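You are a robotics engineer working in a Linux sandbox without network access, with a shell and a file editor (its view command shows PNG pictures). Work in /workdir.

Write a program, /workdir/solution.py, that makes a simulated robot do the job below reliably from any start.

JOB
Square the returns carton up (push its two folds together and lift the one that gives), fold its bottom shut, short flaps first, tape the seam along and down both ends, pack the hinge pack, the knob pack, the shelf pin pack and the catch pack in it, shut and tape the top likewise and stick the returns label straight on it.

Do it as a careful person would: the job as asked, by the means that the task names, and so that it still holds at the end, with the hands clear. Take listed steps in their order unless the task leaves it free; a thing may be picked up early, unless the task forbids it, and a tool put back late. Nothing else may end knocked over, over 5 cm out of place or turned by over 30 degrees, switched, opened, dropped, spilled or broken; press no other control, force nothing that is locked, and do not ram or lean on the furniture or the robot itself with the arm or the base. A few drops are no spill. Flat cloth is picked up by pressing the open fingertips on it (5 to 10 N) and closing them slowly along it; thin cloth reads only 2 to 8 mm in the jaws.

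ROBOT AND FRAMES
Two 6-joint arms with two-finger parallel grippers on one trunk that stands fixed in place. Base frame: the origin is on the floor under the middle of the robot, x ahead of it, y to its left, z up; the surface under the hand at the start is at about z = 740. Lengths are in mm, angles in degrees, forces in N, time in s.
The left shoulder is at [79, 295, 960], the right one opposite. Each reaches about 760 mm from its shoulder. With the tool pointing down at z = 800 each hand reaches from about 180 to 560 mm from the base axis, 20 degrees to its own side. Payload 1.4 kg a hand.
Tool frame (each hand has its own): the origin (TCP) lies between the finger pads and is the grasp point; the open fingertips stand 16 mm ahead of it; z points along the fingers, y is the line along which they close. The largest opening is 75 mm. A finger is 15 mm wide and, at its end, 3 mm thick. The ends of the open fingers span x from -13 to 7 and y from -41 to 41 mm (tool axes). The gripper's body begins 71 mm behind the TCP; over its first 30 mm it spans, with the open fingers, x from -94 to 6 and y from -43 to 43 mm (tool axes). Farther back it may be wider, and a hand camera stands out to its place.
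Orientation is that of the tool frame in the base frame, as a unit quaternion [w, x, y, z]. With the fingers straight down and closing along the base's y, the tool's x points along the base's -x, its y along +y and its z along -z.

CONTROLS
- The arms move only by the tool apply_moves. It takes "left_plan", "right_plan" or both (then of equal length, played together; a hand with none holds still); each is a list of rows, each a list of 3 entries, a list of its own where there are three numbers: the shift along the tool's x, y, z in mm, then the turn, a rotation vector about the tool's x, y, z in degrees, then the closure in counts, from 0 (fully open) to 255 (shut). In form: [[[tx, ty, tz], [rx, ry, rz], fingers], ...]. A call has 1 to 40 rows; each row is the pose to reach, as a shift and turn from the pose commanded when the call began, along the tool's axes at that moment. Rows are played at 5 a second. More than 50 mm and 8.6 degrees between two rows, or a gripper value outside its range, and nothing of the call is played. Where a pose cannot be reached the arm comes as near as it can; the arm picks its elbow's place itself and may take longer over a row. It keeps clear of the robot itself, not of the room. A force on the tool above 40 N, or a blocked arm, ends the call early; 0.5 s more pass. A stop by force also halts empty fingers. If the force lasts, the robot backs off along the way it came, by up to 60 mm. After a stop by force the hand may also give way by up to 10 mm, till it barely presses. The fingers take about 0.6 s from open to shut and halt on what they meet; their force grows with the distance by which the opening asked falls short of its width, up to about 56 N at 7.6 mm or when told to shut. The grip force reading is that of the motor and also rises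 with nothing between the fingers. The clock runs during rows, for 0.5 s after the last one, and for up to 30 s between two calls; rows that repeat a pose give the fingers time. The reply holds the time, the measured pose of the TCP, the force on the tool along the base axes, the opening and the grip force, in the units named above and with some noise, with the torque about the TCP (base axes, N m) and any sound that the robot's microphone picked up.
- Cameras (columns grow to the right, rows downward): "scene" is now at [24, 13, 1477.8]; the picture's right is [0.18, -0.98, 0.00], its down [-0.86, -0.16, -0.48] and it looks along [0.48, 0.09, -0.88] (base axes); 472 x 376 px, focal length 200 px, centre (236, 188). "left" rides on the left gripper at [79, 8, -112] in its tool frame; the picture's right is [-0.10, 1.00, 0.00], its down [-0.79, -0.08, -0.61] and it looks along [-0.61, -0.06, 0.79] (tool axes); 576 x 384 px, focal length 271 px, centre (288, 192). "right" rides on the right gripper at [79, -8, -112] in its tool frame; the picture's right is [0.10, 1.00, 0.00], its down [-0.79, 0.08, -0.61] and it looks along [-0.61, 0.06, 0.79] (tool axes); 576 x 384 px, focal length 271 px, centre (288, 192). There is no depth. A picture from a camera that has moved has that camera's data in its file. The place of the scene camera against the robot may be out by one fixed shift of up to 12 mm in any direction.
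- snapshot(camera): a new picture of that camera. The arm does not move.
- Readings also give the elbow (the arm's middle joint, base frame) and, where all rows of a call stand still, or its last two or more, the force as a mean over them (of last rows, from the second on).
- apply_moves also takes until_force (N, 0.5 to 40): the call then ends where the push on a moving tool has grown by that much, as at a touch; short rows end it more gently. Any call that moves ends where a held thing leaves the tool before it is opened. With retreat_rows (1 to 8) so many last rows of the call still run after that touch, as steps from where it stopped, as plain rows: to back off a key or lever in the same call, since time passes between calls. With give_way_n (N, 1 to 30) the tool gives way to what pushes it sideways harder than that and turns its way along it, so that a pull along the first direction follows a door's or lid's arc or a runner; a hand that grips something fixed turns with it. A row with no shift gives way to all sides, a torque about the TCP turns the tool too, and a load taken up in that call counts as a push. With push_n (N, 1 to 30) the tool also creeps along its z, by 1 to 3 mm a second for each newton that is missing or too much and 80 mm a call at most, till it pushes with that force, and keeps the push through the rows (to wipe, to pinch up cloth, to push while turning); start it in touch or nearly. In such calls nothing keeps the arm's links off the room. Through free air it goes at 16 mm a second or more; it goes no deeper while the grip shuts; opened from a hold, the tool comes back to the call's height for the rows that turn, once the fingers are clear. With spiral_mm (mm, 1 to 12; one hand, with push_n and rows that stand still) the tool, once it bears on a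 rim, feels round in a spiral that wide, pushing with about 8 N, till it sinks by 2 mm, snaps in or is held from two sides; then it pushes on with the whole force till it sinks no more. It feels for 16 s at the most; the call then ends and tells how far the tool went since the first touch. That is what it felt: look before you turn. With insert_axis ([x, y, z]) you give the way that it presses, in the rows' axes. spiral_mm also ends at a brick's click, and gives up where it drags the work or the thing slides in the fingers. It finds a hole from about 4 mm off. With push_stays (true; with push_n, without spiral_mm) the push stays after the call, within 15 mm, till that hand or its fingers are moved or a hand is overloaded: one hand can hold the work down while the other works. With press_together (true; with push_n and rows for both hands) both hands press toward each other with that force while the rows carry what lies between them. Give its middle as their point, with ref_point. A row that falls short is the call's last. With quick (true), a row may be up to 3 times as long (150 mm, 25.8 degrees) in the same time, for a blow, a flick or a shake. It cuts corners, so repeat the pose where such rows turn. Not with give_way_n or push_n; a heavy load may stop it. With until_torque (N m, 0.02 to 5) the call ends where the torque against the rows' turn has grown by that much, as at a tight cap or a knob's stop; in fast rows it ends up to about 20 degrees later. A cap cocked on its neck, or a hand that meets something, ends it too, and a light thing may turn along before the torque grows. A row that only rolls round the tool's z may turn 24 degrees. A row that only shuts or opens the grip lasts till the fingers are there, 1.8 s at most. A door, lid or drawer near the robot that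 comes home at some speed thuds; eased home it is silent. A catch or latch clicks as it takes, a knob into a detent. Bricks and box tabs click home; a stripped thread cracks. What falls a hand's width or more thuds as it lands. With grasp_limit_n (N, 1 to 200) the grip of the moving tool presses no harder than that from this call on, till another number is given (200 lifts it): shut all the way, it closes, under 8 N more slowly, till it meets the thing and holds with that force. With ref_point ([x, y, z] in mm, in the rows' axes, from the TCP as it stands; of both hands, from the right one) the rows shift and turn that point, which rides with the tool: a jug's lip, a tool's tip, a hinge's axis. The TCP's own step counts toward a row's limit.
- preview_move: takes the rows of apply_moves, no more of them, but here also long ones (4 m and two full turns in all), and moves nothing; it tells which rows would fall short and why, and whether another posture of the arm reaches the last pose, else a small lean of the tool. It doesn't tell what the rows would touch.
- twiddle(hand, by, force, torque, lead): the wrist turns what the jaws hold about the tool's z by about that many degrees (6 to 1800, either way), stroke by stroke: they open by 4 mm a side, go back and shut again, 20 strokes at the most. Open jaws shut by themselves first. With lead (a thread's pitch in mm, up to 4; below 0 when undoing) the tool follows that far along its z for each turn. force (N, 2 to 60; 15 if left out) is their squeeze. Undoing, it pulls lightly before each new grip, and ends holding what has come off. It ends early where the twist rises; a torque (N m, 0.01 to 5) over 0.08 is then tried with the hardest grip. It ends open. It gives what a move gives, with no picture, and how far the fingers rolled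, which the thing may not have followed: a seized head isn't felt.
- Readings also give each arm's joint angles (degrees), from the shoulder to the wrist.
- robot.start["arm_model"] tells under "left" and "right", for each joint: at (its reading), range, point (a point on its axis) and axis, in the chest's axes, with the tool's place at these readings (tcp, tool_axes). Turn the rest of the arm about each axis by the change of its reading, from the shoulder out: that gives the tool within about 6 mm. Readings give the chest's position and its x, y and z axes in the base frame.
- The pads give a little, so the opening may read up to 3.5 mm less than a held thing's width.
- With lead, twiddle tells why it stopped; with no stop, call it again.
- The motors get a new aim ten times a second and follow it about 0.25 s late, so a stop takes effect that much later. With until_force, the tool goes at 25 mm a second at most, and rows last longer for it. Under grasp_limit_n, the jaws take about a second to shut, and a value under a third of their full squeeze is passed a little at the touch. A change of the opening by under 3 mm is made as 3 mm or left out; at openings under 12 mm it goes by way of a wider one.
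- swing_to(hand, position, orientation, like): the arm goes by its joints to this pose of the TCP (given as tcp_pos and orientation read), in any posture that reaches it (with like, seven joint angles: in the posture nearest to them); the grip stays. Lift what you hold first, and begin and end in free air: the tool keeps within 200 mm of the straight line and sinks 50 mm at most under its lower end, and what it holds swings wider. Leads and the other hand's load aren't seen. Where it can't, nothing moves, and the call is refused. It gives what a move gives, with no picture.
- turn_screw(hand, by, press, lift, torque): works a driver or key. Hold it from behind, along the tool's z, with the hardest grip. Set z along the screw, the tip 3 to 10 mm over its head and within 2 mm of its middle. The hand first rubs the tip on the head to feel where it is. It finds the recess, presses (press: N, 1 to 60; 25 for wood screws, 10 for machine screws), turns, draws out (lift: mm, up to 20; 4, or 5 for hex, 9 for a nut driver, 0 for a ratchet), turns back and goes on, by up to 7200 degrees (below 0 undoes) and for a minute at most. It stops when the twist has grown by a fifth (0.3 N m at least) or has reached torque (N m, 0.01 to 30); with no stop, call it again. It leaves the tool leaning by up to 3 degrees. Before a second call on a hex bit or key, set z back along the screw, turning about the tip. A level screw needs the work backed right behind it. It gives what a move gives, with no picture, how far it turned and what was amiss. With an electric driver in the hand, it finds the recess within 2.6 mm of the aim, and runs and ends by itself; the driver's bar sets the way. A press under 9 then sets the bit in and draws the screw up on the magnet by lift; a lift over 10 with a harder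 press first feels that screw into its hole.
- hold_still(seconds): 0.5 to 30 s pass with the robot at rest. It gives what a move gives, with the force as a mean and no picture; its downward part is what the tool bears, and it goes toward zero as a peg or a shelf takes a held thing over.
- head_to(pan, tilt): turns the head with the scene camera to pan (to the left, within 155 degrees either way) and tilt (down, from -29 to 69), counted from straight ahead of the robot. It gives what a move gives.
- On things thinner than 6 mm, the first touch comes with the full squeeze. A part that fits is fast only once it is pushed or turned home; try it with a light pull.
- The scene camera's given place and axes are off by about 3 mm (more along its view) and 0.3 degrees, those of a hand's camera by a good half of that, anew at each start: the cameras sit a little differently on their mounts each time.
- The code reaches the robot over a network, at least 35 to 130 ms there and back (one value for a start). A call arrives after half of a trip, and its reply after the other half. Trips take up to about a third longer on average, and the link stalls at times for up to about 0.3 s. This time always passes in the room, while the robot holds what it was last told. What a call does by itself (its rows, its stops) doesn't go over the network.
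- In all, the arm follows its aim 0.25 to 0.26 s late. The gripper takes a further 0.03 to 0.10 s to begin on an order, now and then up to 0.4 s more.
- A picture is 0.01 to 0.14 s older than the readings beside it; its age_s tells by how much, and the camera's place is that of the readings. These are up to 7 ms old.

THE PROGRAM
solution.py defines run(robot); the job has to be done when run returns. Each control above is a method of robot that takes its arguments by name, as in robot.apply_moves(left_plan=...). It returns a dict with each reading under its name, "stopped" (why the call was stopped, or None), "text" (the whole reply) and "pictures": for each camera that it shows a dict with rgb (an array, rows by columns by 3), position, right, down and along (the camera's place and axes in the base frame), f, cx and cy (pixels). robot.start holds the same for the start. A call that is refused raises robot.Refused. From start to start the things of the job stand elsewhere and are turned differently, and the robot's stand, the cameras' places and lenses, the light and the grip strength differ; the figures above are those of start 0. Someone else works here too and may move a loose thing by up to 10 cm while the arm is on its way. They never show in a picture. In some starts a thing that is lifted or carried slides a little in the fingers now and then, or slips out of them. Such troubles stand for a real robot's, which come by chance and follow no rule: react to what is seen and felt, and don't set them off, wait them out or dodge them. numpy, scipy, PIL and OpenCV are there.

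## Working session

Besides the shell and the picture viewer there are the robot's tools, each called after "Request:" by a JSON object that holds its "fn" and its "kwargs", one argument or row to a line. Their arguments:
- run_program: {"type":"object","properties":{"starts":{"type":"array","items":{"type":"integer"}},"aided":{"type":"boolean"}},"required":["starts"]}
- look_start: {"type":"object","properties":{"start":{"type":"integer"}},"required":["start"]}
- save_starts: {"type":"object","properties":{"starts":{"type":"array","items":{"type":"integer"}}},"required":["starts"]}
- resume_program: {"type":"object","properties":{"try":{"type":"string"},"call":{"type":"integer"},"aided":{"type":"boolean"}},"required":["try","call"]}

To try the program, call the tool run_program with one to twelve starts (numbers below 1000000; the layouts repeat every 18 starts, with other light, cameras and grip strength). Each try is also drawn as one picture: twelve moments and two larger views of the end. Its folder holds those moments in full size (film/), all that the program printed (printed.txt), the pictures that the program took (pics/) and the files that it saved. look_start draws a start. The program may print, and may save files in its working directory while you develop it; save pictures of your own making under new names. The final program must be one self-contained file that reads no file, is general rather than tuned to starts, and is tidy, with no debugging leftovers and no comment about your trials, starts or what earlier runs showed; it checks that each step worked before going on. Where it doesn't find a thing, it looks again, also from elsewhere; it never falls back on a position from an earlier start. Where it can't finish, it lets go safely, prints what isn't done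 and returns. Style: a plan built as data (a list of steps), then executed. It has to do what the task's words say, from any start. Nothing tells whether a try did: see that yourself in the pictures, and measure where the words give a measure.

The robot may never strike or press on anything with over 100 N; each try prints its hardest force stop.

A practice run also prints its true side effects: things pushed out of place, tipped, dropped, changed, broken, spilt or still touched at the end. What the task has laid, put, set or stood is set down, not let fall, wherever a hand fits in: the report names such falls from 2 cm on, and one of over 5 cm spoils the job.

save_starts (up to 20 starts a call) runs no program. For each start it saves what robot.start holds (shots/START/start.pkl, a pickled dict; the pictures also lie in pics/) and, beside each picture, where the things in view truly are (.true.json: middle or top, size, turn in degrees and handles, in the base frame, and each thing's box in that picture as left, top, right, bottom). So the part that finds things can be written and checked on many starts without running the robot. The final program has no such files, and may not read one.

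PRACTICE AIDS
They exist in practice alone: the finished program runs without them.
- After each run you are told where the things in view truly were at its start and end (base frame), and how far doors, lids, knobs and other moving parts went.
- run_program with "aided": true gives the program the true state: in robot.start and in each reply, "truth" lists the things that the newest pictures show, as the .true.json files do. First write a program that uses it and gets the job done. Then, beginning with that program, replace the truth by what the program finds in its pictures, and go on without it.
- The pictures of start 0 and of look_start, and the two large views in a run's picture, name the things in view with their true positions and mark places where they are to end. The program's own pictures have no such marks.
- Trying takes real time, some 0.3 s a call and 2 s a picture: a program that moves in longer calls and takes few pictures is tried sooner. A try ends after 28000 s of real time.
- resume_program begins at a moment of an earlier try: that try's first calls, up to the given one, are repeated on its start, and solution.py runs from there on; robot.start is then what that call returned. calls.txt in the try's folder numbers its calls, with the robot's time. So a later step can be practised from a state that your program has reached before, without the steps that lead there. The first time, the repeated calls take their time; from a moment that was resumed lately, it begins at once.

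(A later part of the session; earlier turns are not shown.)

```bash
cd /workdir; ls; wc -l src/*.py; cat mk; cat build; cat drall; ls runs | tail -8
```

```text
bak
build
dev
dr
drall
lg
mk
pics
runs
shots
sm
solution.py
src
start0
sv
v
   185 src/a_geo.py
   118 src/b_arm.py
   187 src/c_rig.py
   196 src/d_things.py
   203 src/e_plan.py
   180 src/f_see.py
   181 src/g_fit.py
   250 src/h_look.py
  1016 src/i_steps.py
    92 src/j_run.py
  2608 total
#!/bin/bash
# mk RUN CALL FROM TO : solution.py that resumes
cat > /workdir/solution.py <<EOF
import sys; sys.path.insert(0,'/workdir/dev')
from dg import *
def run(robot):
    g=D(robot); L,R=g.hands; g.watching=${W:-False}; g.cheat=${C:-False}
    $( [ "$1" != "-" ] && echo "g.resume('$1',$2); L,R=g.hands" )
    ${PRE}
    steps(g,$3,$4)
    ${POST}
    away(g)
EOF
#!/usr/bin/env python3
# build [out]: the single tidy file
import glob,re,sys,ast
text=open('/workdir/src/head.txt').read()
for f in sorted(glob.glob('/workdir/src/?_*.py')):
    s=open(f).read()
    s=re.sub(r'^from [a-z]_\w+ import \*\n','',s)
    s=re.sub(r'\n    def watch\(self, tag\):\n        pass\n','',s)
    s=re.sub(r'^ *self\.watch\(.*\)\n','',s,flags=re.M)
    text+=s
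ast.parse(text); assert 'watch' not in text
open(sys.argv[1] if len(sys.argv)>1 else '/workdir/solution.py','w').write(text)
print(len(text.split('\n')),'lines')
#!/bin/bash
export OMP_NUM_THREADS=1
L=(${@:-$(seq 0 17)}); h=$(( (${#L[@]}+1)/2 ))
python3 -u ./dr ${L[@]:0:$h} > /tmp/dA.txt 2>&1 & 
: > /tmp/dB.txt; [ ${#L[@]} -gt 1 ] && python3 -u ./dr ${L[@]:$h} > /tmp/dB.txt 2>&1; wait
cat /tmp/dA.txt /tmp/dB.txt | sed -e 's/= survey //; s/= realign //g; s/= park_gun 350 -660 20 //g; s/= shift 134 //g; s/= tape //g; s/= inspect_tape //g; s/= take_label = stick_label = inspect_label = return_gun = aside //; s/= \(make_room\|square\|tip_short\|fold_short [0-9]*\|fold_long -*1\|crease_long\|stow [a-z ]*pack\|lay_over\|set_upright\) //g; s/ 769 / /; s/ 746 / /; s/ 874 / /; s/ 795 / /; s/= //g' | tr '\n' ' ' | sed 's/#### layout/\n/g; s/   */  /g' | cut -c1-${W:-420}
133_start68
133_start75
133_start97
133_start98
133_start99
134_start101
135_start101
136_start68
```

```bash
cd /workdir; cat src/i_steps.py | sed -n 1,620p
```

```text
from h_look import *


# ---------------------------------------------------------------- the steps of the job

def leaning(toward, deg, side):
    """The tool points down, its tip leaning toward a direction; the fingers close along side."""
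    return axes(-Z * cosd(deg) + unit(toward) * sind(deg), side)


RAMP, RAMP_POINT = unit((1, 0, 1)), vec(-31, 0, -6)
TIP_CORNERS = np.array([(x, y, 16.0) for x in (-8, 7) for y in (-3, 3)])


def touching(spot, normal, R):
    """Tool poses that put the shut fingertips on a spot of a face."""
    depth = -(((TIP_CORNERS - TIP) @ np.swapaxes(R, -1, -2)) @ normal).min(axis=-1)
    return placed(TIP, spot + depth[..., None] * normal, R)


def slant(R, normal):
    """The angle between the fingers and the way into a face."""
    return np.degrees(np.arccos(np.clip(-R[..., 2] @ normal, -1, 1)))


FINGER_EDGES = np.vstack([line((a, y * 3, 16), (b, y * 14, -20), 13) for a, b in ((-8, -45), (7, 9)) for y in (1, -1)])


def press(flap, angle, reach=58.0):
    """Poses, their costs and the force with which shut fingers push on a flap's face, or hook over its edge."""
    points = (FINGER_EDGES - TIP) @ np.swapaxes(flap.R.T @ ATTITUDES, -1, -2)
    over = points[..., 0] < Carton.FLAP - reach
    depth = -np.where(over, points[..., 2], 0).min(axis=1)
    good = (depth < 28) & (slant(ATTITUDES, flap.R[:, 2]) < 115)
    R, depth = ATTITUDES[good], depth[good]
    poses = placed(TIP, flap @ (vec(reach, 0, 2) + depth[:, None] * Z), R)
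    force = -flap.R[:, 2] * np.interp(angle, (0, 40), (100, 320)) / reach
    return poses, slant(R, flap.R[:, 2]) ** 2 / 400, force


def wedge(flap, angle):
    """The same for the slanted backs of the fingers bearing down on its edge, which pins the carton to the table."""
    inward = flap.R[:, 0] * sind(angle) - flap.R[:, 2] * cosd(angle)
    ramp, best = ATTITUDES @ RAMP, min(22, 72 - angle)
    slope = atan2d(ramp[:, 2], ramp @ inward)
    good = (np.abs(slope - best) < 10) & (ramp @ inward > 0.6)
    R, ramp, slope = ATTITUDES[good], ramp[good], slope[good, None]
    normal = Z * cosd(slope) - inward * sind(slope)
    edge = flap @ (X * Carton.FLAP) + Z * Carton.FLAP * (1 - cosd(min(angle, 0)))
    lift = 9 * np.abs((R[..., 1] * normal).sum(-1, keepdims=True)) + 1
    cost = (slope[:, 0] - best) ** 2 / 20 + 20 * (ramp @ flap.R[:, 1]) ** 2 + 20 * R[:, 2, 1] ** 2
    return placed(RAMP_POINT, edge + normal * lift, R), cost, inward * 1.6 - Z * 3.5


def rest_angle(folded):
    """Where a flap springs back to."""
    return 0.65 * (folded - 15)


def hover(pose):
    """The shift to where the tool waits over a pose, clear of the trunk."""
    return Z * 60 + X * np.maximum(0, 240 - pose.p[..., :1])


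def way_out(pose):
    """The level shift that draws the fingers out from under a thing, if one of them lies under it."""
    return -100 * unit(pose.R[..., 2] * (1, 1, 0) + 1e-9) * (np.abs(pose.R[..., 2, 1:2]) > 0.7)


def bite(grips, kind):
    """The cost of each grip on a flap for letting its edge come near the roots of the fingers, where it jams."""
    leaf = box((Carton.FLAP / 2, 0, 0), (Carton.FLAP, Carton.SPAN[kind], 200))
    return strain(90, 8 + leaf.gaps(carried(grips, dots(line((-90, 0, -60), (10, 0, -60), 21)))).min(axis=-1))


def grasp(poses, cost, blocks, thing):
    """The stage of taking or leaving a thing from above."""
    up = hover(poses[:])
    return Stage(poses, cost, blocks + [WIDE_TRUNK], thing.width + 16, shifts=[Z * 24, Z * 12 + up / 2, up], leeway=5)


HEEL, EDGE = vec(7, 3, 16), vec(-1, 7.5, 16)


def fold_stop(off=0, up=0, force=0, down=0):
    """The left fingers as a stop for the flat carton's fold that stays down, in the frame of the table under it."""
    pose = placed(HEEL, (-195 - off, -27, up), rot(X, 27) @ leaning(X, 35, -X))
    return Way(pose, 0, X * force - Z * down, HEEL * (1, -1, 1))


def fold_lift(angle, off=0, up=0, force=0, down=0):
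    """The right fingers as they push the other fold and lift it through the angle."""
    spot = vec(30 + off + 160 * cosd(angle), -25, 3.5 + up + 160 * sind(angle))
    push = -force * vec(cosd(0.42 * angle), 0, sind(0.42 * angle)) - Z * down
    return Way(placed(EDGE, spot, leaning(-X, np.interp(angle, (20, 88), (35, 15)), -X)), 9, push, EDGE)


def gun_grip(facing, lean, back=0, depth=2, roll=0):
    """The tool's pose on the handle of a gun that is rolled so, with the camera toward the tape or away from it."""
    spot = np.multiply.outer(16 * facing - back, X) - np.multiply.outer(depth, Z)
    return Pose((-68, -18.5, 0), rot(X, -roll)) @ Pose(spot, rot(Y, -lean) @ rot(Z, 180 * facing) @ DOWN)


WORK_GRIP = gun_grip(1, 5)
# For each roll of the gun: the pitch, roll and height at which it is let go to come a quarter turn nearer to rights.
RIGHTING = {0: (0, 0, 29), 90: (0, 28, 55), -90: (0, -28, 53), 180: (21.2, -105, 54)}


def at_roller(s, z, tilt, skew=0):
    """The gun's pose on the carton that has the roller at s along the seam and at height z, the handle tilted ahead."""
    return placed(Gun.ROLLER, (s, 0, z), rot(Y, -tilt) @ np.column_stack([-Z, X, -Y]) @ rot(Y, skew))


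# The stations of the roller that ask most of the arm.
EXTREMES = (165, 14, 3), (126, 65, 3), (-10, 64, 30), (-80, 63, 84), (-140, 36, 85), (-126, 4, 70), (-175, 22, 40)


# Where each pack goes (along and across the seam), the end it is held by, the tool's lean on it, and its tilt.
SLOTS = {"hinge pack": (56, 40, -1, 12, 24), "knob pack": (-34, 43, 1, -7, 24),
         "shelf pin pack": (57, -23, -1, 13, 0), "catch pack": (-28, -23, 1, -4, -2)}


WORK_SPACE = box((420, -200, 800), (300, 500, 300))
FLAT = box((0, 0, 12), (384, 268, 0)).balls(20)


class Job(Eyes):
    def __init__(self, robot):
        super().__init__(robot)
        self.homes, self.parking, self.attempt, self.lost = {}, None, 0, []

    def crowding(self, balls, *without):
        """The cost of each set of balls for coming close to the things on the table."""
        return strain(90, clearance(balls, self.blocks(self.table, *without)) - 4)

    def overhang(self, points):
        """The cost of each point for lying near the table's edge."""
        top = self.table.looks()[0]
        return strain(90, (top.half - np.abs(top.pose.inv() @ points))[..., :2].min(axis=-1))

    def both_to(self, poses, gap=0):
        if clearance(self.left.outline(poses[self.left], gap), [], self.right.outline()) < 30:
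            self.aside(self.right)
        self.travel(self.left, poses[self.left], gap, rest=0)
        self.travel(self.right, poses[self.right], gap)

    # ------------------------------------------------------------ picking and placing

    def pick(self, hand, thing, pose, grip=None):
        """Takes the thing up with the tool in the pose. Returns how far it has slipped.

        Fingers that come askew turn it into the given grip as they close."""
        gap = min(75, thing.width + 28)
        poses = pose + np.outer((0, 0.5, 1), hover(pose))
        stage = Stage(poses, 0, self.blocks(thing, self.table) + [WIDE_TRUNK], gap)
        if stage.clearance(hand, hand.arm.inverse(poses[:])[0]).min() < 12:
            gap = thing.width + 16
        self.travel(hand, pose + hover(pose), gap)
        pose, = self.confirm(thing, pose)
        thing.misses += 1
        self.go(hand, pose + hover(pose), pose + Z * 24, pose, step=11, rest=2)
        self.go(hand, Way(gap=0), rest=3, grasp_limit_n=thing.squeeze)
        if not -6 < hand.gap + 2 - thing.width < (14 if grip else 6):
            raise Failure(f"the {hand.name} hand has missed the {thing.name}")
        thing.rest, thing.misses = thing.pose, 0
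        self.homes.setdefault(thing.name, thing.pose)
        hand.hold(thing, grip or thing.pose.inv() @ pose)
        self.go(hand, pose + Z * 20, pose + hover(pose), step=11, rest=2)
        return self.check_grip(hand)

    def release(self, hand, path):
        """Lowers the held thing along the path of tool poses, lets go, and goes back or out from under it."""
        thing, out = hand.thing, way_out(path[-1])
        self.go(hand, *path[:-1], path[-1] + Z * 8, step=10, rest=1)
        hand.let_go()
        thing.pose = path[-1] @ hand.grip.inv()
        self.go(hand, path[-1], step=3, rest=2)
        self.go(hand, Way(gap=thing.width + (28 if thing is self.gun else 8)), rest=3, grasp_limit_n=200)
        self.go(hand, *[path[-1] + out + Z * up for up in (0, 60)] if out.any() else path[-2::-1], step=14, rest=1)
        thing.settle()

    def landing(self, hand, place):
        """The tool's pose that sets the held thing down at the place, or beside it if a slip has left no room there."""
        x, y, turn = grid((0, -20, 20), (0, -20, 20), (0, -12, 12, -25, 25, -40, 40))
        places = Pose(place.p + np.outer(x, X) + np.outer(y, Y), rot(Z, turn) @ place.R)
        poses = places @ hand.grip
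        room = np.min([hand.arm.inverse(poses + shift)[1] for shift in (0, hover(poses), way_out(poses))], axis=0)
        cost = strain(room, FAR) + self.crowding(carried(places, hand.thing.at(Pose()).balls()))
        return poses[0 if room[0] > 3 else (cost + (x ** 2 + y ** 2) / 100 + turn ** 2 / 50).argmin()]

    def put(self, hand, place):
        pose = self.landing(hand, place)
        self.travel(hand, pose + hover(pose))
        self.check_grip(hand)
        pose = self.landing(hand, place)
        self.release(hand, [pose + hover(pose), pose + Z * 24, pose])

    def relax(self, hand):
        """Takes the push off, and opens empty fingers a little."""
        self.go(hand, Way(hand.pose(), hand.aim.gap if hand.thing else min(75, hand.gap + 16)), rest=2)

    def withdraw(self, hand):
        """Backs off the way that has most room."""
        now, (steep, ahead, side) = hand.aim.pose, grid(range(5), (0, -1, 1), (0, -1, 1))
        ways = unit(np.outer(steep ** 2 / 2, Z) - now.R[:, 2]) + 0.7 * (np.outer(ahead, X) + np.outer(side, Y))
        blocks, others = self.blocks(*self.lost), self.other(hand).outline()
        cost = sum(rate(hand, [Stage(now + ways * far, steep + 8 * (ahead ** 2 + side ** 2), blocks, hand.aim.gap, others, leeway=15)])
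                   for far in range(12, 61, 12))
        goal = now + ways[cost.argmin()] * 60
        if hand.arm.inverse(goal)[1] > 3:
            self.go(hand, goal, step=15, rest=1)

    def drag(self, hand, thing, top, shift, press):
        """Draws the thing along under the shut fingertips, which bear on the point top."""
        R, blocks = ATTITUDES[slant(ATTITUDES, Z) < 45], self.blocks(thing) + [WIDE_TRUNK]
        stages = [Stage(touching(top + part * shift, Z, R), slant(R, Z) ** 2 / 300, blocks, shifts=[Z * 30])
                  for part in (0, 0.5, 1)]
        path = self.plan(hand, stages, f"draw the {thing.name} out", smooth=4)
        self.aside(self.other(hand))
        self.travel(hand, path[0] + Z * 30, 0)
        path = self.confirm(thing, *path)
        self.go(hand, path[0] + Z * 8, Way(path[0], push=-press * Z, at=TIP), step=8, rest=2)
        self.go(hand, *[Way(pose, push=press * (0.45 * unit(shift) - Z), at=TIP) for pose in path[1:]], step=8, rest=2)
        self.go(hand, Way(path[-1]), path[-1] + Z * 30, step=12, rest=1)
        thing.pose, thing.misses = thing.pose + shift, 0
        self.look(thing)

    # ------------------------------------------------------------ the tape gun

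    def move_gun(self, places, cost, count=60):
        """Takes the gun as it lies, and lays it at the best of the places."""
        hand, gun, blocks = self.right, self.gun, self.blocks(self.gun)
        facing, lean, back, skew = grid((0, 1), range(-55, 56, 10), (0, 14, 28), (0, -25, 25))
        grips, takes = (gun_grip(facing, lean, back, np.where(skew, -6, 2), gun.roll + off) for off in (0, skew))
        effort = (lean - np.where(facing, 10, 30)) ** 2 / 100 + back ** 2 / 30 + skew ** 2 / 20
        effort += strain(90, 8 + clearance(carried(grips, hand.tool(50)), gun.parts[1:]))
        effort += 4 * strain(90, 6 + clearance(carried(grips, hand.tool(50)), [Gun.SIDE] * bool(gun.roll)))
        best = np.argsort(rate(hand, [grasp(gun.pose @ takes, effort, blocks, gun)]))[:20]
        place, grip = grid(np.argsort(cost)[:count], best).astype(int)
        stages = [grasp(gun.pose @ takes[grip], effort[grip], blocks, gun), grasp(places[place] @ grips[grip], cost[place], blocks, gun)]
        stages[1].shifts += [way_out(stages[1].poses)] * bool(gun.roll)
        _, k = self.best_grip(stages, "move the tape gun", [hand])
        self.pick(hand, gun, stages[0].poses[k], grips[grip[k]] if skew[grip[k]] else None)
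        gun.rest = places[place[k]]
        self.put(hand, gun.rest)
        self.look(gun)

    def fetch_gun(self):
        """Brings a fallen gun into the open: a quarter turn nearer to lying on its side plate, or else by dragging it."""
        gun, (pitch, roll, height) = self.gun, RIGHTING[self.gun.roll]
        x, y, yaw = grid(range(320, 501, 30), range(-640, -399, 30), range(-180, 180, 15))
        places = level(x, y, TABLE + height, yaw) @ Pose(R=rot(Y, -pitch) @ rot(X, roll))
        cost = self.crowding(carried(places, gun.at(Pose()).balls(40) + (0, 0, 0, 25)), gun) + wrap(yaw - 20) ** 2 / 1000
        cost += sum(self.overhang(places.p + shift) for shift in (-70 * X, -70 * Y)) + ((x - 400) ** 2 + (y + 540) ** 2) / 2000
        if not gun.misses:
            with contextlib.suppress(NoRoom):
                return self.move_gun(places, cost, len(x))
        top, shifts = gun.pose @ Gun.TAPE + Z * (53 if gun.roll % 180 else 25), rot(Z, np.arange(0, 360, 15)) @ (90 * X)
        cost = norm(top + shifts - (300, -500, TABLE)) / 3 + self.overhang(top + shifts - 50 * X)
        for part in (0.5, 1):
            cost += np.maximum(0, 20 - clearance(carried(Pose(part * shifts), gun.balls()), self.blocks(gun, self.table))) ** 2 / 8
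        self.drag(self.right, gun, top, shifts[cost.argmin()], 15)

    def lay_gun(self, places, cost):
        """Lays the gun at the best of the places, by way of others if it lies awkwardly."""
        gun, cramped = self.gun, False
        for _ in range(10):
            try:
                if gun.roll or cramped or gun.misses > 1:
                    self.fetch_gun()
                    cramped = False
                    continue
                self.move_gun(places, cost)
                if max(gun.pose.distance(gun.rest)) < 15:
                    return
            except (NoRoom, Moved) as trouble:
                cramped = isinstance(trouble, NoRoom)
        raise Failure("the tape gun does not lie where it should")

    def park_gun(self):
        """Lays the gun clear of the work, and turned so that it can be taken up for taping."""
        gun = self.gun
        if self.parking and max(gun.pose.distance(self.parking)) < 25:
            return
        x, y, yaw = grid(range(280, 600, 10), range(-720, -440, 10), range(-130, 71, 10))
        places = level(x, y, TABLE + 29, yaw)
        cost = self.overhang(places @ gun.balance + Z) + self.overhang(places @ gun.balance - 20 * X)
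< truncated lines 288-379 >
...5 * unit(pose @ TIP - path[0] @ TIP) - Z), at=TIP) for pose in path[1:]]
                       for hand, path in paths.items()}, step=8, rest=2)
            for _ in range(2):
                lags = {hand: (hand.aim.pose @ TIP - hand.pose() @ TIP) * (1, 1, 0) for hand in paths}
                self.move({hand: [Way(push=hand.aim.push + lag * min(0.4, 4 / (norm(lag) + 1e-6)), at=TIP)]
                           for hand, lag in lags.items()}, step=4, rest=1)
            self.move({hand: [Way(path[-1]), path[-1] + Z * 50] for hand, path in paths.items()}, step=12, rest=1)
            self.carton.pose = end @ now.inv() @ self.carton.pose
            self.look(self.carton)
            if max(self.flat_place().distance(end)) > 20:
                press = min(press + 4, 23)
        raise Failure("the flat carton does not slide")

    def square(self, shift=12):
        """Pushes the two folds together, lifts the one that gives, and bends it beyond square so that it stays."""
        left, right, carton = self.left, self.right, self.carton

        def play(stops, lifts, **options):
            self.move({hand: [way.within(frame) for way in ways]
                       for hand, frame, ways in ((left, place + floor, stops), (right, place, lifts)) if ways}, **options)

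        def lifted():
            return place.inv() @ (right.pose() @ EDGE) - fold_lift(start).pose @ EDGE

        if carton.lean < 12 or carton.stands:
            return
        flat = carton.lean > 83
        place, floor, start, slack, up = self.flat_place(), 0, 2 if flat else 90 - carton.lean, 0, 0
        under = 0 if flat else -12
        self.travel(left, place @ fold_stop(12, 45).pose, 0, rest=0)
        self.travel(right, place @ fold_lift(start, 10, 40).pose, 9)
        place, = self.confirm(carton, place)
        carton.guesses = [carton.sheared(lean) for lean in (88, 75, 60, 45, 30, 10)]
        play([fold_stop(9, 20)], [fold_lift(start, 10, 20)], rest=1)
        play([fold_stop(9, 5), fold_stop(9, 5, 0, 12)], [fold_lift(start, 10, 5), fold_lift(start, 10, under - 4, 0, 12 * flat)],
             step=5, rest=2)
        gap, side, height = place.inv() @ (left.pose() @ HEEL) - fold_stop().pose @ HEEL
        place, floor = place @ Pose(X * gap), place.R @ vec(0, side, height)
        self.watch(f"floor {gap:.1f} {side:.1f} {height:.1f} sole {lifted()}")
        if flat:
            up = lifted()[2] + 2.5 + 1.5 * (self.attempt % 3)
            play(None, [fold_lift(start, 10 - gap, up + 8), fold_lift(start, 10 - gap, up)], step=4, rest=1)
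            play([fold_stop(0, 0, 1, 6)], [fold_lift(start, -15, up)], step=4, rest=2)
            slack = max(-10, lifted()[0])
            self.watch(f"floor slack {lifted()}")
        for angle, force in ((2, 9), (6, 12), (6, 16), (7, 21), (14, 16), (25, 13), (40, 9), (55, 6), (70, 5), (86, 4)):
            if angle >= start:
                play([fold_stop(0, 0, 0.8 * force, 6 if angle < 10 else 3)],
                     [fold_lift(angle, slack * (angle < 40), under + up * (angle < 10), force)], step=6, rest=1)
                self.watch(angle)
        play([fold_stop(-shift, 1.5, 3)] * 3,
             [fold_lift(86, shift, 0, 4), fold_lift(95, shift, -1, 3, 1), fold_lift(105, shift, -2, 2, 4)], step=10, rest=1)
        play([fold_stop(25 - shift, 5), fold_stop(60 - shift, 160), fold_stop(120 - shift, 200)], None)
        play(None, [fold_lift(angle, shift, -2, 0, 5) for angle in np.linspace(105, 136, 6)], step=8, rest=10)
        self.watch(136)
        play(None, [fold_lift(angle, shift, -1) for angle in np.linspace(136, 100, 7)]
             + [fold_lift(90, shift, 4), fold_lift(80, shift, 8), fold_lift(70, shift, 15), fold_lift(70, shift + 15, 60)],
             step=10, rest=1)
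        carton.pose, carton.lean = place @ Pose((shift - 78, 0, 84), rot(X, 90)), 0
        self.look(carton)
        if carton.lean > 12:
            raise Failure("the carton has not stayed square")

    # ------------------------------------------------------------ turning and moving the carton

    def work_place(self, height, bother=15):
        """Where the standing carton can be folded and taped. Moving it there costs bother."""
        now = self.carton.pose
        x, y, yaw = np.column_stack([(*now.p[:2], now.yaw), grid(range(390, 451, 10), range(-190, -99, 10), range(-94, -69, 4))])
        places = level(x, y, TABLE + height, yaw)
        cost = (x - 430) ** 2 / 100 + (y + 122) ** 2 / 300 + (yaw + 85) ** 2 / 20
        cost[0] += -bother if self.carton.stands and y[0] > -200 else 1e3
        cost += self.crowding(carried(places, box((0, 15, 40 - height / 2), (260, 220, 80 + height)).balls(30)), self.carton)
        stages = [Stage(places @ at_roller(*station) @ WORK_GRIP, cost / 6, self.blocks(self.carton, self.table), 20,
                        load=self.gun.at(WORK_GRIP.inv()).balls(40), leeway=8) for station in EXTREMES]
        return places[rate(self.right, stages).argmin()]

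    def stand_up(self, goal=None):
        """Takes the lying carton by the flap on top of its near end and stands it at the goal with that end up."""
        carton, key, goal = self.carton, (1, Carton.LONG, 1), goal or self.work_place(134)
        if carton.stands:
            return
        hinge, yaw = carton.pose.inv() @ carton.flap(*key).p, carton.pose.yaw
        start, foot = carton.pose @ hinge, goal @ (0, -82, TABLE - goal.p[2])
        first, along, slew, side = grid((0, 10, 15, 20, 25, 30), range(-70, 71, 10), range(-80, 81, 5), (1, -1))
        path = [(placed(hinge, point, rot(Z, yaw) @ rot(X, 90 - angle)), bend) for point, angle, bend in (
            (start + Z * 8, 2, -first), (start + Z * 50, 17, -0.7 * first), (vec(*start[:2], TABLE + 250), 45, -0.4 * first - 3))]
        path += [(goal.turned(goal.R[:, 0], tilt, foot) + Z * up, bend)
                 for tilt, up, bend in ((14, 24, -15), (13, 2, -15), (7, 0, -11), (0, 0, -6))]
        grips = placed(TIP, (Carton.FLAP - 24) * X + along[:, None] * Y, rot(Z, slew) @ axes(-X, side[:, None] * Z))
        stages = [Stage(twin.flap(*key, bend) @ grips, 0, self.blocks(carton) + twin.blocks(key), leeway=8)
                  for pose, bend in path for twin in [carton.at(pose)]]
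        beside = stages[0].poses + Z * (start[2] - stages[0].poses.p[:, 2:])
        stages = [Stage(beside + carton.pose.R[:, 2] * 34, 0, self.blocks(), 54, leeway=3),
                  Stage(beside, first ** 2 / 60 + along ** 2 / 300 + slew ** 2 / 600 + bite(grips, Carton.LONG),
                        self.blocks(), 54, leeway=8), *stages,
                  Stage(stages[-1].poses + Z * 60, 0, self.blocks(carton) + carton.at(goal).blocks(), 40)]
        self.aside()
        hand, poses = self.plan_grip(stages, "stand the carton up")
        self.travel(hand, poses[0], 54)
        poses[1:4] = self.confirm(carton, *poses[1:4])
        carton.guesses = [carton.at(carton.pose), carton.at(goal)]
        self.go(hand, poses[1], step=12, rest=2)
        self.go(hand, Way(gap=24), Way(poses[2], 0), step=6, rest=4)
        self.watch("pinched")
        hand.weight, hand.weight_at = 1.9, np.zeros(3)
        self.go(hand, *poses[3:6], step=14, turn=5, rest=3)
        self.watch("up")
        hand.let_go()
        for pose in poses[6:9]:
            self.go(hand, pose, step=6, turn=4, rest=2)
            self.watch("down")
        self.go(hand, Way(gap=40), rest=4)
        self.go(hand, poses[9], step=15, rest=1)
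        carton.pose, carton.lean = goal, 0 if max(carton.angles.values()) > 60 else 14
        carton.fold(Carton.SHORT, 0), carton.fold(Carton.LONG, 0)
        self.look(carton)
        if not carton.stands:
            raise Failure("the carton has not stood up")

    def plan_turn(self, goal, air, squeeze=12.0):
        """The carton's poses on its way to the goal, and the paths of the fingertips that hold it by its end walls.

        The left hand's two spread fingertips turn it; the right hand's shut ones are the pivot."""
        left, right, carton = self.left, self.right, self.carton
        start, axis, gap = carton.pose, vec(0, 0, -4), 50
        corners = start.inv() @ carton.balls(1000)[:, :3]
        frames = [start.toward(goal, part, axis) for part in np.linspace(0, 1, 9)]
        frames = [start, *[frame + Z * (TABLE + air - (frame @ corners)[:, 2].min()) for frame in frames], goal]
        gaps = [clearance(carton.at(frame).balls(), self.blocks(self.table, carton)) for frame in frames]
        if min(gaps[3:]) < min(6, gaps[0] - 4):
            raise NoRoom("there is no room to turn the carton")
        scenes = [self.blocks(carton) + carton.at(frame).blocks() for frame in frames]

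        def stages(sign, R, cost, gap, rigid):
            for k, (frame, blocks) in enumerate(zip(frames, scenes)):
                out, turned = sign * frame.R[:, 0], (frame.R if rigid else rot(Z, frame.yaw)) @ R
                yield Stage(touching(frame @ (axis + X * sign * 114), out, turned), cost, blocks, gap,
                            shifts=[out * 25] * (k in (0, len(frames) - 1)))

        lean = np.arange(-45, 46, 5)
        drives = [list(stages(-1, rot(X, roll) @ axes(X, Y) @ rot(Y, lean), lean ** 2 / 100 + 10 * sind(roll) ** 2, gap, True))
                  for roll in range(0, 360, 15)]
        drive = self.plan(left, min(drives, key=lambda option: choose(left, option)[1]), "turn the carton", smooth=3)
        R = rot(Z, -start.yaw) @ ATTITUDES
        R = R[slant(R, X) < 55]
        pivot = self.plan(right, list(stages(1, R, slant(R, X) ** 2 / 100, 0, False)), "turn the carton", smooth=12)
        return frames, {hand: [Way(pose, gap, -sign * squeeze * frame.R[:, 0], TIP) for pose, frame in zip(poses, frames)]
                        for hand, poses, gap, sign in ((left, drive, gap, -1), (right, pivot, 0, 1))}

    def turn(self, goal, air=20):
        """Takes the carton to the goal between the hands, and lets go at once if it does not come along."""
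        carton, (frames, paths) = self.carton, self.plan_turn(goal, air)

        def loose(index, *offs):
            return {hand: [Way(path[index].pose - unit(path[index].push) * off, at=TIP) for off in offs]
                    for hand, path in paths.items()}

        for hand, ways in loose(0, 25).items():
            self.travel(hand, ways[0].pose, paths[hand][0].gap, rest=1)
        change, = self.confirm(carton, Pose())
        paths = {hand: [way.within(change) for way in path] for hand, path in paths.items()}
        carton.guesses = [carton.at(carton.pose), carton.at(goal), carton.at(goal + X * 100)]
        self.move(loose(0, 10), rest=2)
        self.move({hand: loose(0, 0)[hand] + path[:1] for hand, path in paths.items()}, step=6, rest=2)
        for k in range(1, len(frames)):
            self.move({hand: path[k:k + 1] for hand, path in paths.items()}, step=10, turn=5, rest=1)
            if not self.follows(carton.at(change @ frames[k])):
                break
        self.move(loose(k, 0, 25), step=12, rest=1)
        carton.pose = change @ goal
        if k < len(frames) - 1:
            self.aside()
        self.look(carton)
        if carton.pose.distance(goal)[1] > 60:
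            raise Failure("the carton has not turned")

    def realign(self):
        """After a mishap, brings the lying carton back to where it can be squared and stood up."""
        if self.attempt and self.carton.lean < 45 and not self.carton.stands:
            now, (goal, _) = self.flat_place(), self.squaring_place(bother=max(5, 35 - 10 * self.attempt))
            if max(now.distance(goal)) > 1:
                with contextlib.suppress(NoRoom):
                    self.turn(goal @ now.inv() @ self.carton.pose, air=0)

    def turn_over(self):
        """Lays the carton on its side, and stands it up again on its taped bottom."""
        carton = self.carton
        if carton.taped and carton.stands:
            self.turn(level(410, -180, TABLE + 84, -86) @ Pose(R=rot(X, -90)))
        if carton.taped:
            carton.flip()
        self.realign()
        self.stand_up(level(385, -230, TABLE + 55, -88))

    def shift(self, height):
        """Moves the carton to where it can be shut: by its short flaps, as long as these stand up."""
        carton, folded = self.carton, self.carton.folded(Carton.SHORT) > 15
        goal = self.work_place(height, 30 if folded else 15)
        if max(carton.pose.distance(goal)) < 6 or carton.taped:
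            return
        if folded:
            with contextlib.suppress(NoRoom):
                self.turn(goal, air=10)
            return
        frames = [carton.pose, carton.pose + Z * 14, carton.pose.toward(goal, 0.5) + Z * 14, goal + Z * 14, goal]
        bend, slew, face = grid((0, -12, -24), range(-80, 81, 10), (1, -1))
        grips = placed(TIP, (Carton.FLAP - 26) * X, rot(Z, slew) @ axes(-X, face[:, None] * Z))
        paths = {}
        for hand in self.hands:
            key = 1, Carton.SHORT, hand.arm.side
            stages = [Stage(twin.flap(*key, bend) @ grips, bend ** 2 / 200 + slew ** 2 / 2000 + bite(grips, Carton.SHORT) / 5,
                            self.blocks(carton) + twin.blocks(key), 40 * loose, shifts=[Z * 45] * loose)
                      for twin, loose in zip(map(carton.at, frames), (1, 0, 0, 0, 1))]
            paths[hand] = self.plan_grip(stages, "move the carton", [hand])[1]
        self.both_to({hand: path[0] + Z * 45 for hand, path in paths.items()}, 50)
        for path, pose in zip(paths.values(), self.confirm(carton, *[path[0] for path in paths.values()])):
            path[0] = pose
        self.move({hand: path[:1] for hand, path in paths.items()}, step=10, rest=2)
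        self.move({hand: [Way(gap=0)] for hand in paths}, rest=4)
        self.watch("pinched")
        self.move({hand: [Way(pose, push=4 * Z) for pose in path[1:4]] for hand, path in paths.items()}, step=8, rest=2)
        self.watch("lifted")
        self.move({hand: path[4:] for hand, path in paths.items()}, step=5, rest=2)
        self.move({hand: [Way(gap=30)] for hand in paths}, rest=3)
        self.move({hand: [path[4] + Z * 45] for hand, path in paths.items()}, step=12, rest=1)
        carton.pose = goal
        self.look(carton)
        if max(carton.pose.distance(goal)) > 20:
            raise Failure("the carton has not come along")

    # ------------------------------------------------------------ packing

    def pack_grips(self, pack, pose):
        """The right hand's two poses on a pack that lies so, which suit its place in the carton."""
        length, _, height = pack.size
        end, lean = SLOTS[pack.name][2:4]
        return pose @ Pose(R=rot(Z, (0, 180))) @ Pose((end * (length / 2 - 14), 0, height / 2 - 3),
                                                      rot(Z, 180) @ DOWN @ rot(Y, lean))

    def takes(self, pack, places):
        """The cost for the right hand of taking the pack from each of the places, in each of its two grips."""
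```

```bash
cd /workdir; sed -n 286,382p src/i_steps.py
```

```text
        places = level(x, y, TABLE + 29, yaw)
        cost = self.overhang(places @ gun.balance + Z) + self.overhang(places @ gun.balance - 20 * X)
        cost += ((x - 350) ** 2 + (y + 640) ** 2) / 3000
        cost += np.maximum(0, 130 - WORK_SPACE.gaps(carried(places, gun.at(Pose()).balls(60))).min(axis=1)) ** 2 / 400
        cost = rate(self.right, [Stage(places @ WORK_GRIP, cost, self.blocks(gun), 50, shifts=[Z * 60],
                                       load=gun.at(WORK_GRIP.inv() + Z * -10).balls(60))])
        self.lay_gun(places, cost)
        self.parking = gun.pose

    def return_gun(self):
        """Lays the gun back where it was, or as near as the carton lets it."""
        gun, home = self.gun, self.homes[self.gun.name]
        x, y, turn = grid(range(-24, 25, 8), range(-24, 25, 8), range(-15, 16, 5))
        places = level(home.p[0] + x, home.p[1] + y, home.p[2], home.yaw + turn)
        balls = carried(places, gun.at(Pose()).balls() + (0, 0, 0, 6))
        if self.crowding(balls, gun).min() > 15:
            self.push_away()
        self.lay_gun(places, self.crowding(balls, gun) + (x ** 2 + y ** 2) / 100 + turn ** 2 / 50)

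    def push_away(self):
        """Slides the finished carton to the left."""
        x, y, yaw = grid(range(360, 451, 10), range(-160, -79, 10), (-94, -90, -86))
        places = level(x, y, self.carton.pose.p[2], yaw)
        cost = self.crowding(carried(places, box((0, 0, 0), (330, 180, 100)).balls(30)), self.carton)
        self.turn(places[(cost + (x - 410) ** 2 / 300 + (y + 100) ** 2 / 100).argmin()], air=0)

    # ------------------------------------------------------------ squaring

    def flat_place(self):
        """The frame of the table under the flat carton."""
        return level(*self.carton.sheared(88).pose.p[:2], TABLE, self.carton.pose.yaw)

    def squaring_place(self, *without, bother=8):
        """The best place to square the flat carton and to stand it up from, and its cost. Moving it costs bother."""
        now, blocks = self.flat_place(), self.blocks(self.carton, *without)
        x, y, yaw = np.column_stack([(*now.p[:2], now.yaw), grid(range(370, 461, 10), range(-270, -139, 10), range(-102, -85, 4))])
        places = level(x, y, TABLE, yaw)
        cost = (x - 415) ** 2 / 200 + (y + 200) ** 2 / 600 + (yaw + 92) ** 2 / 30 + bother * (np.arange(len(x)) > 0)
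        cost += np.maximum(0, 395 - x + 2 * (yaw + 90)) ** 2 / 6
        cost += self.crowding(carried(places, FLAT), self.carton, *without) + self.overhang(places @ (-70 * Y))
        for hand, ways in ((self.right, [fold_lift(2, 10, 10), fold_lift(2, 10, 40), fold_lift(86), fold_lift(136, 12)]),
                           (self.left, [fold_stop(14, 10), fold_stop(-12, 10), fold_stop(48, 160)])):
            cost = rate(hand, [Stage(places @ way.pose, cost / len(ways), blocks, way.gap, leeway=3) for way in ways])
        return places[cost.argmin()], cost.min()

    def make_room(self):
        """Moves packs to the left as long as they hinder the squaring."""
        packs = list(self.packs.values())
        ideal, least = self.squaring_place(*packs)
        while packs and self.squaring_place()[1] > least + 25:
            packs.sort(key=lambda pack: -norm(pack.pose.p - ideal @ (-150 * X)))
            x, y, yaw = grid(range(280, 541, 20), range(140, 381, 20), range(-90, 90, 30))
            places = level(x, y, packs[-1].pose.p[2], yaw)
            self.carry(packs.pop(), places, (x - 380) ** 2 / 2000 + (y - 220) ** 2 / 2000)

    def slide_way(self, goal):
        """The flat carton's next place on its way to the goal, clear of the other things."""
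        now = self.flat_place()
        x, y, yaw = np.column_stack([(*goal.p[:2], goal.yaw), grid(range(340, 481, 20), range(-320, -99, 20), now.yaw + np.arange(-45, 46, 15))])
        vias, cost = level(x, y, TABLE, yaw), np.zeros(len(x))
        wanted = min(12, clearance(carried(now, FLAT), self.blocks(self.table, self.carton)) - 1)
        for end in (now, goal):
            shift, turn = end.p - vias.p, wrap(end.yaw - yaw)
            cost += np.hypot(norm(shift), 2 * turn) + 10 * (norm(shift) > 1)
            for part in np.linspace(0, 1, 7)[:-1]:
                balls = carried(Pose(vias.p + part * shift, rot(Z, yaw + part * turn)), FLAT)
                cost += 30 * np.maximum(0, wanted - clearance(balls, self.blocks(self.table, self.carton)))
        cost[1:] += 1e4 * (np.hypot(norm(vias.p - now.p), 2 * wrap(yaw - now.yaw)) < 30)[1:]
        via = vias[cost.argmin()]
        return now.toward(via, min(1, 45 / (now.distance(via)[1] + 1e-6)))

    def slide(self, press=11.0):
        """Slides the flat carton under both hands' fingertips to where there is room to square it."""
        self.look(self.carton)
        for count in range(8):
            now, (goal, cost) = self.flat_place(), self.squaring_place(bother=8 + 5 * count)
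            if cost >= 1e3:
                raise NoRoom("there is no room to square the carton up")
            if max(now.distance(goal)) < 1 or self.carton.lean < 75:
                return
            end = self.slide_way(goal)
            frames = [now.toward(end, part) for part in np.linspace(0, 1, 4)]
            across = frames[1].R.T @ Y
            spot = across / np.abs(across / (150, 100, 1)).max()
            R, paths = ATTITUDES[slant(ATTITUDES, Z) < 40], {}
            for hand in self.hands:
                stages = [Stage(touching(frame @ (12 * Z - hand.arm.side * spot), Z, R), slant(R, Z) ** 2 / 300,
                                self.blocks(self.carton), shifts=[Z * 40]) for frame in frames]
                paths[hand] = self.plan(hand, stages, "slide the carton", smooth=4)
            self.both_to({hand: path[0] + Z * 40 for hand, path in paths.items()})
            self.confirm(self.carton)
            self.move({hand: [path[0] + Z * 10, Way(path[0], push=-press * Z, at=TIP)] for hand, path in paths.items()},
                      step=8, rest=2)
            self.move({hand: [Way(pose, push=press * (0.35 * unit(pose @ TIP - path[0] @ TIP) - Z), at=TIP) for pose in path[1:]]
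                       for hand, path in paths.items()}, step=8, rest=2)
            for _ in range(2):
                lags = {hand: (hand.aim.pose @ TIP - hand.pose() @ TIP) * (1, 1, 0) for hand in paths}
```

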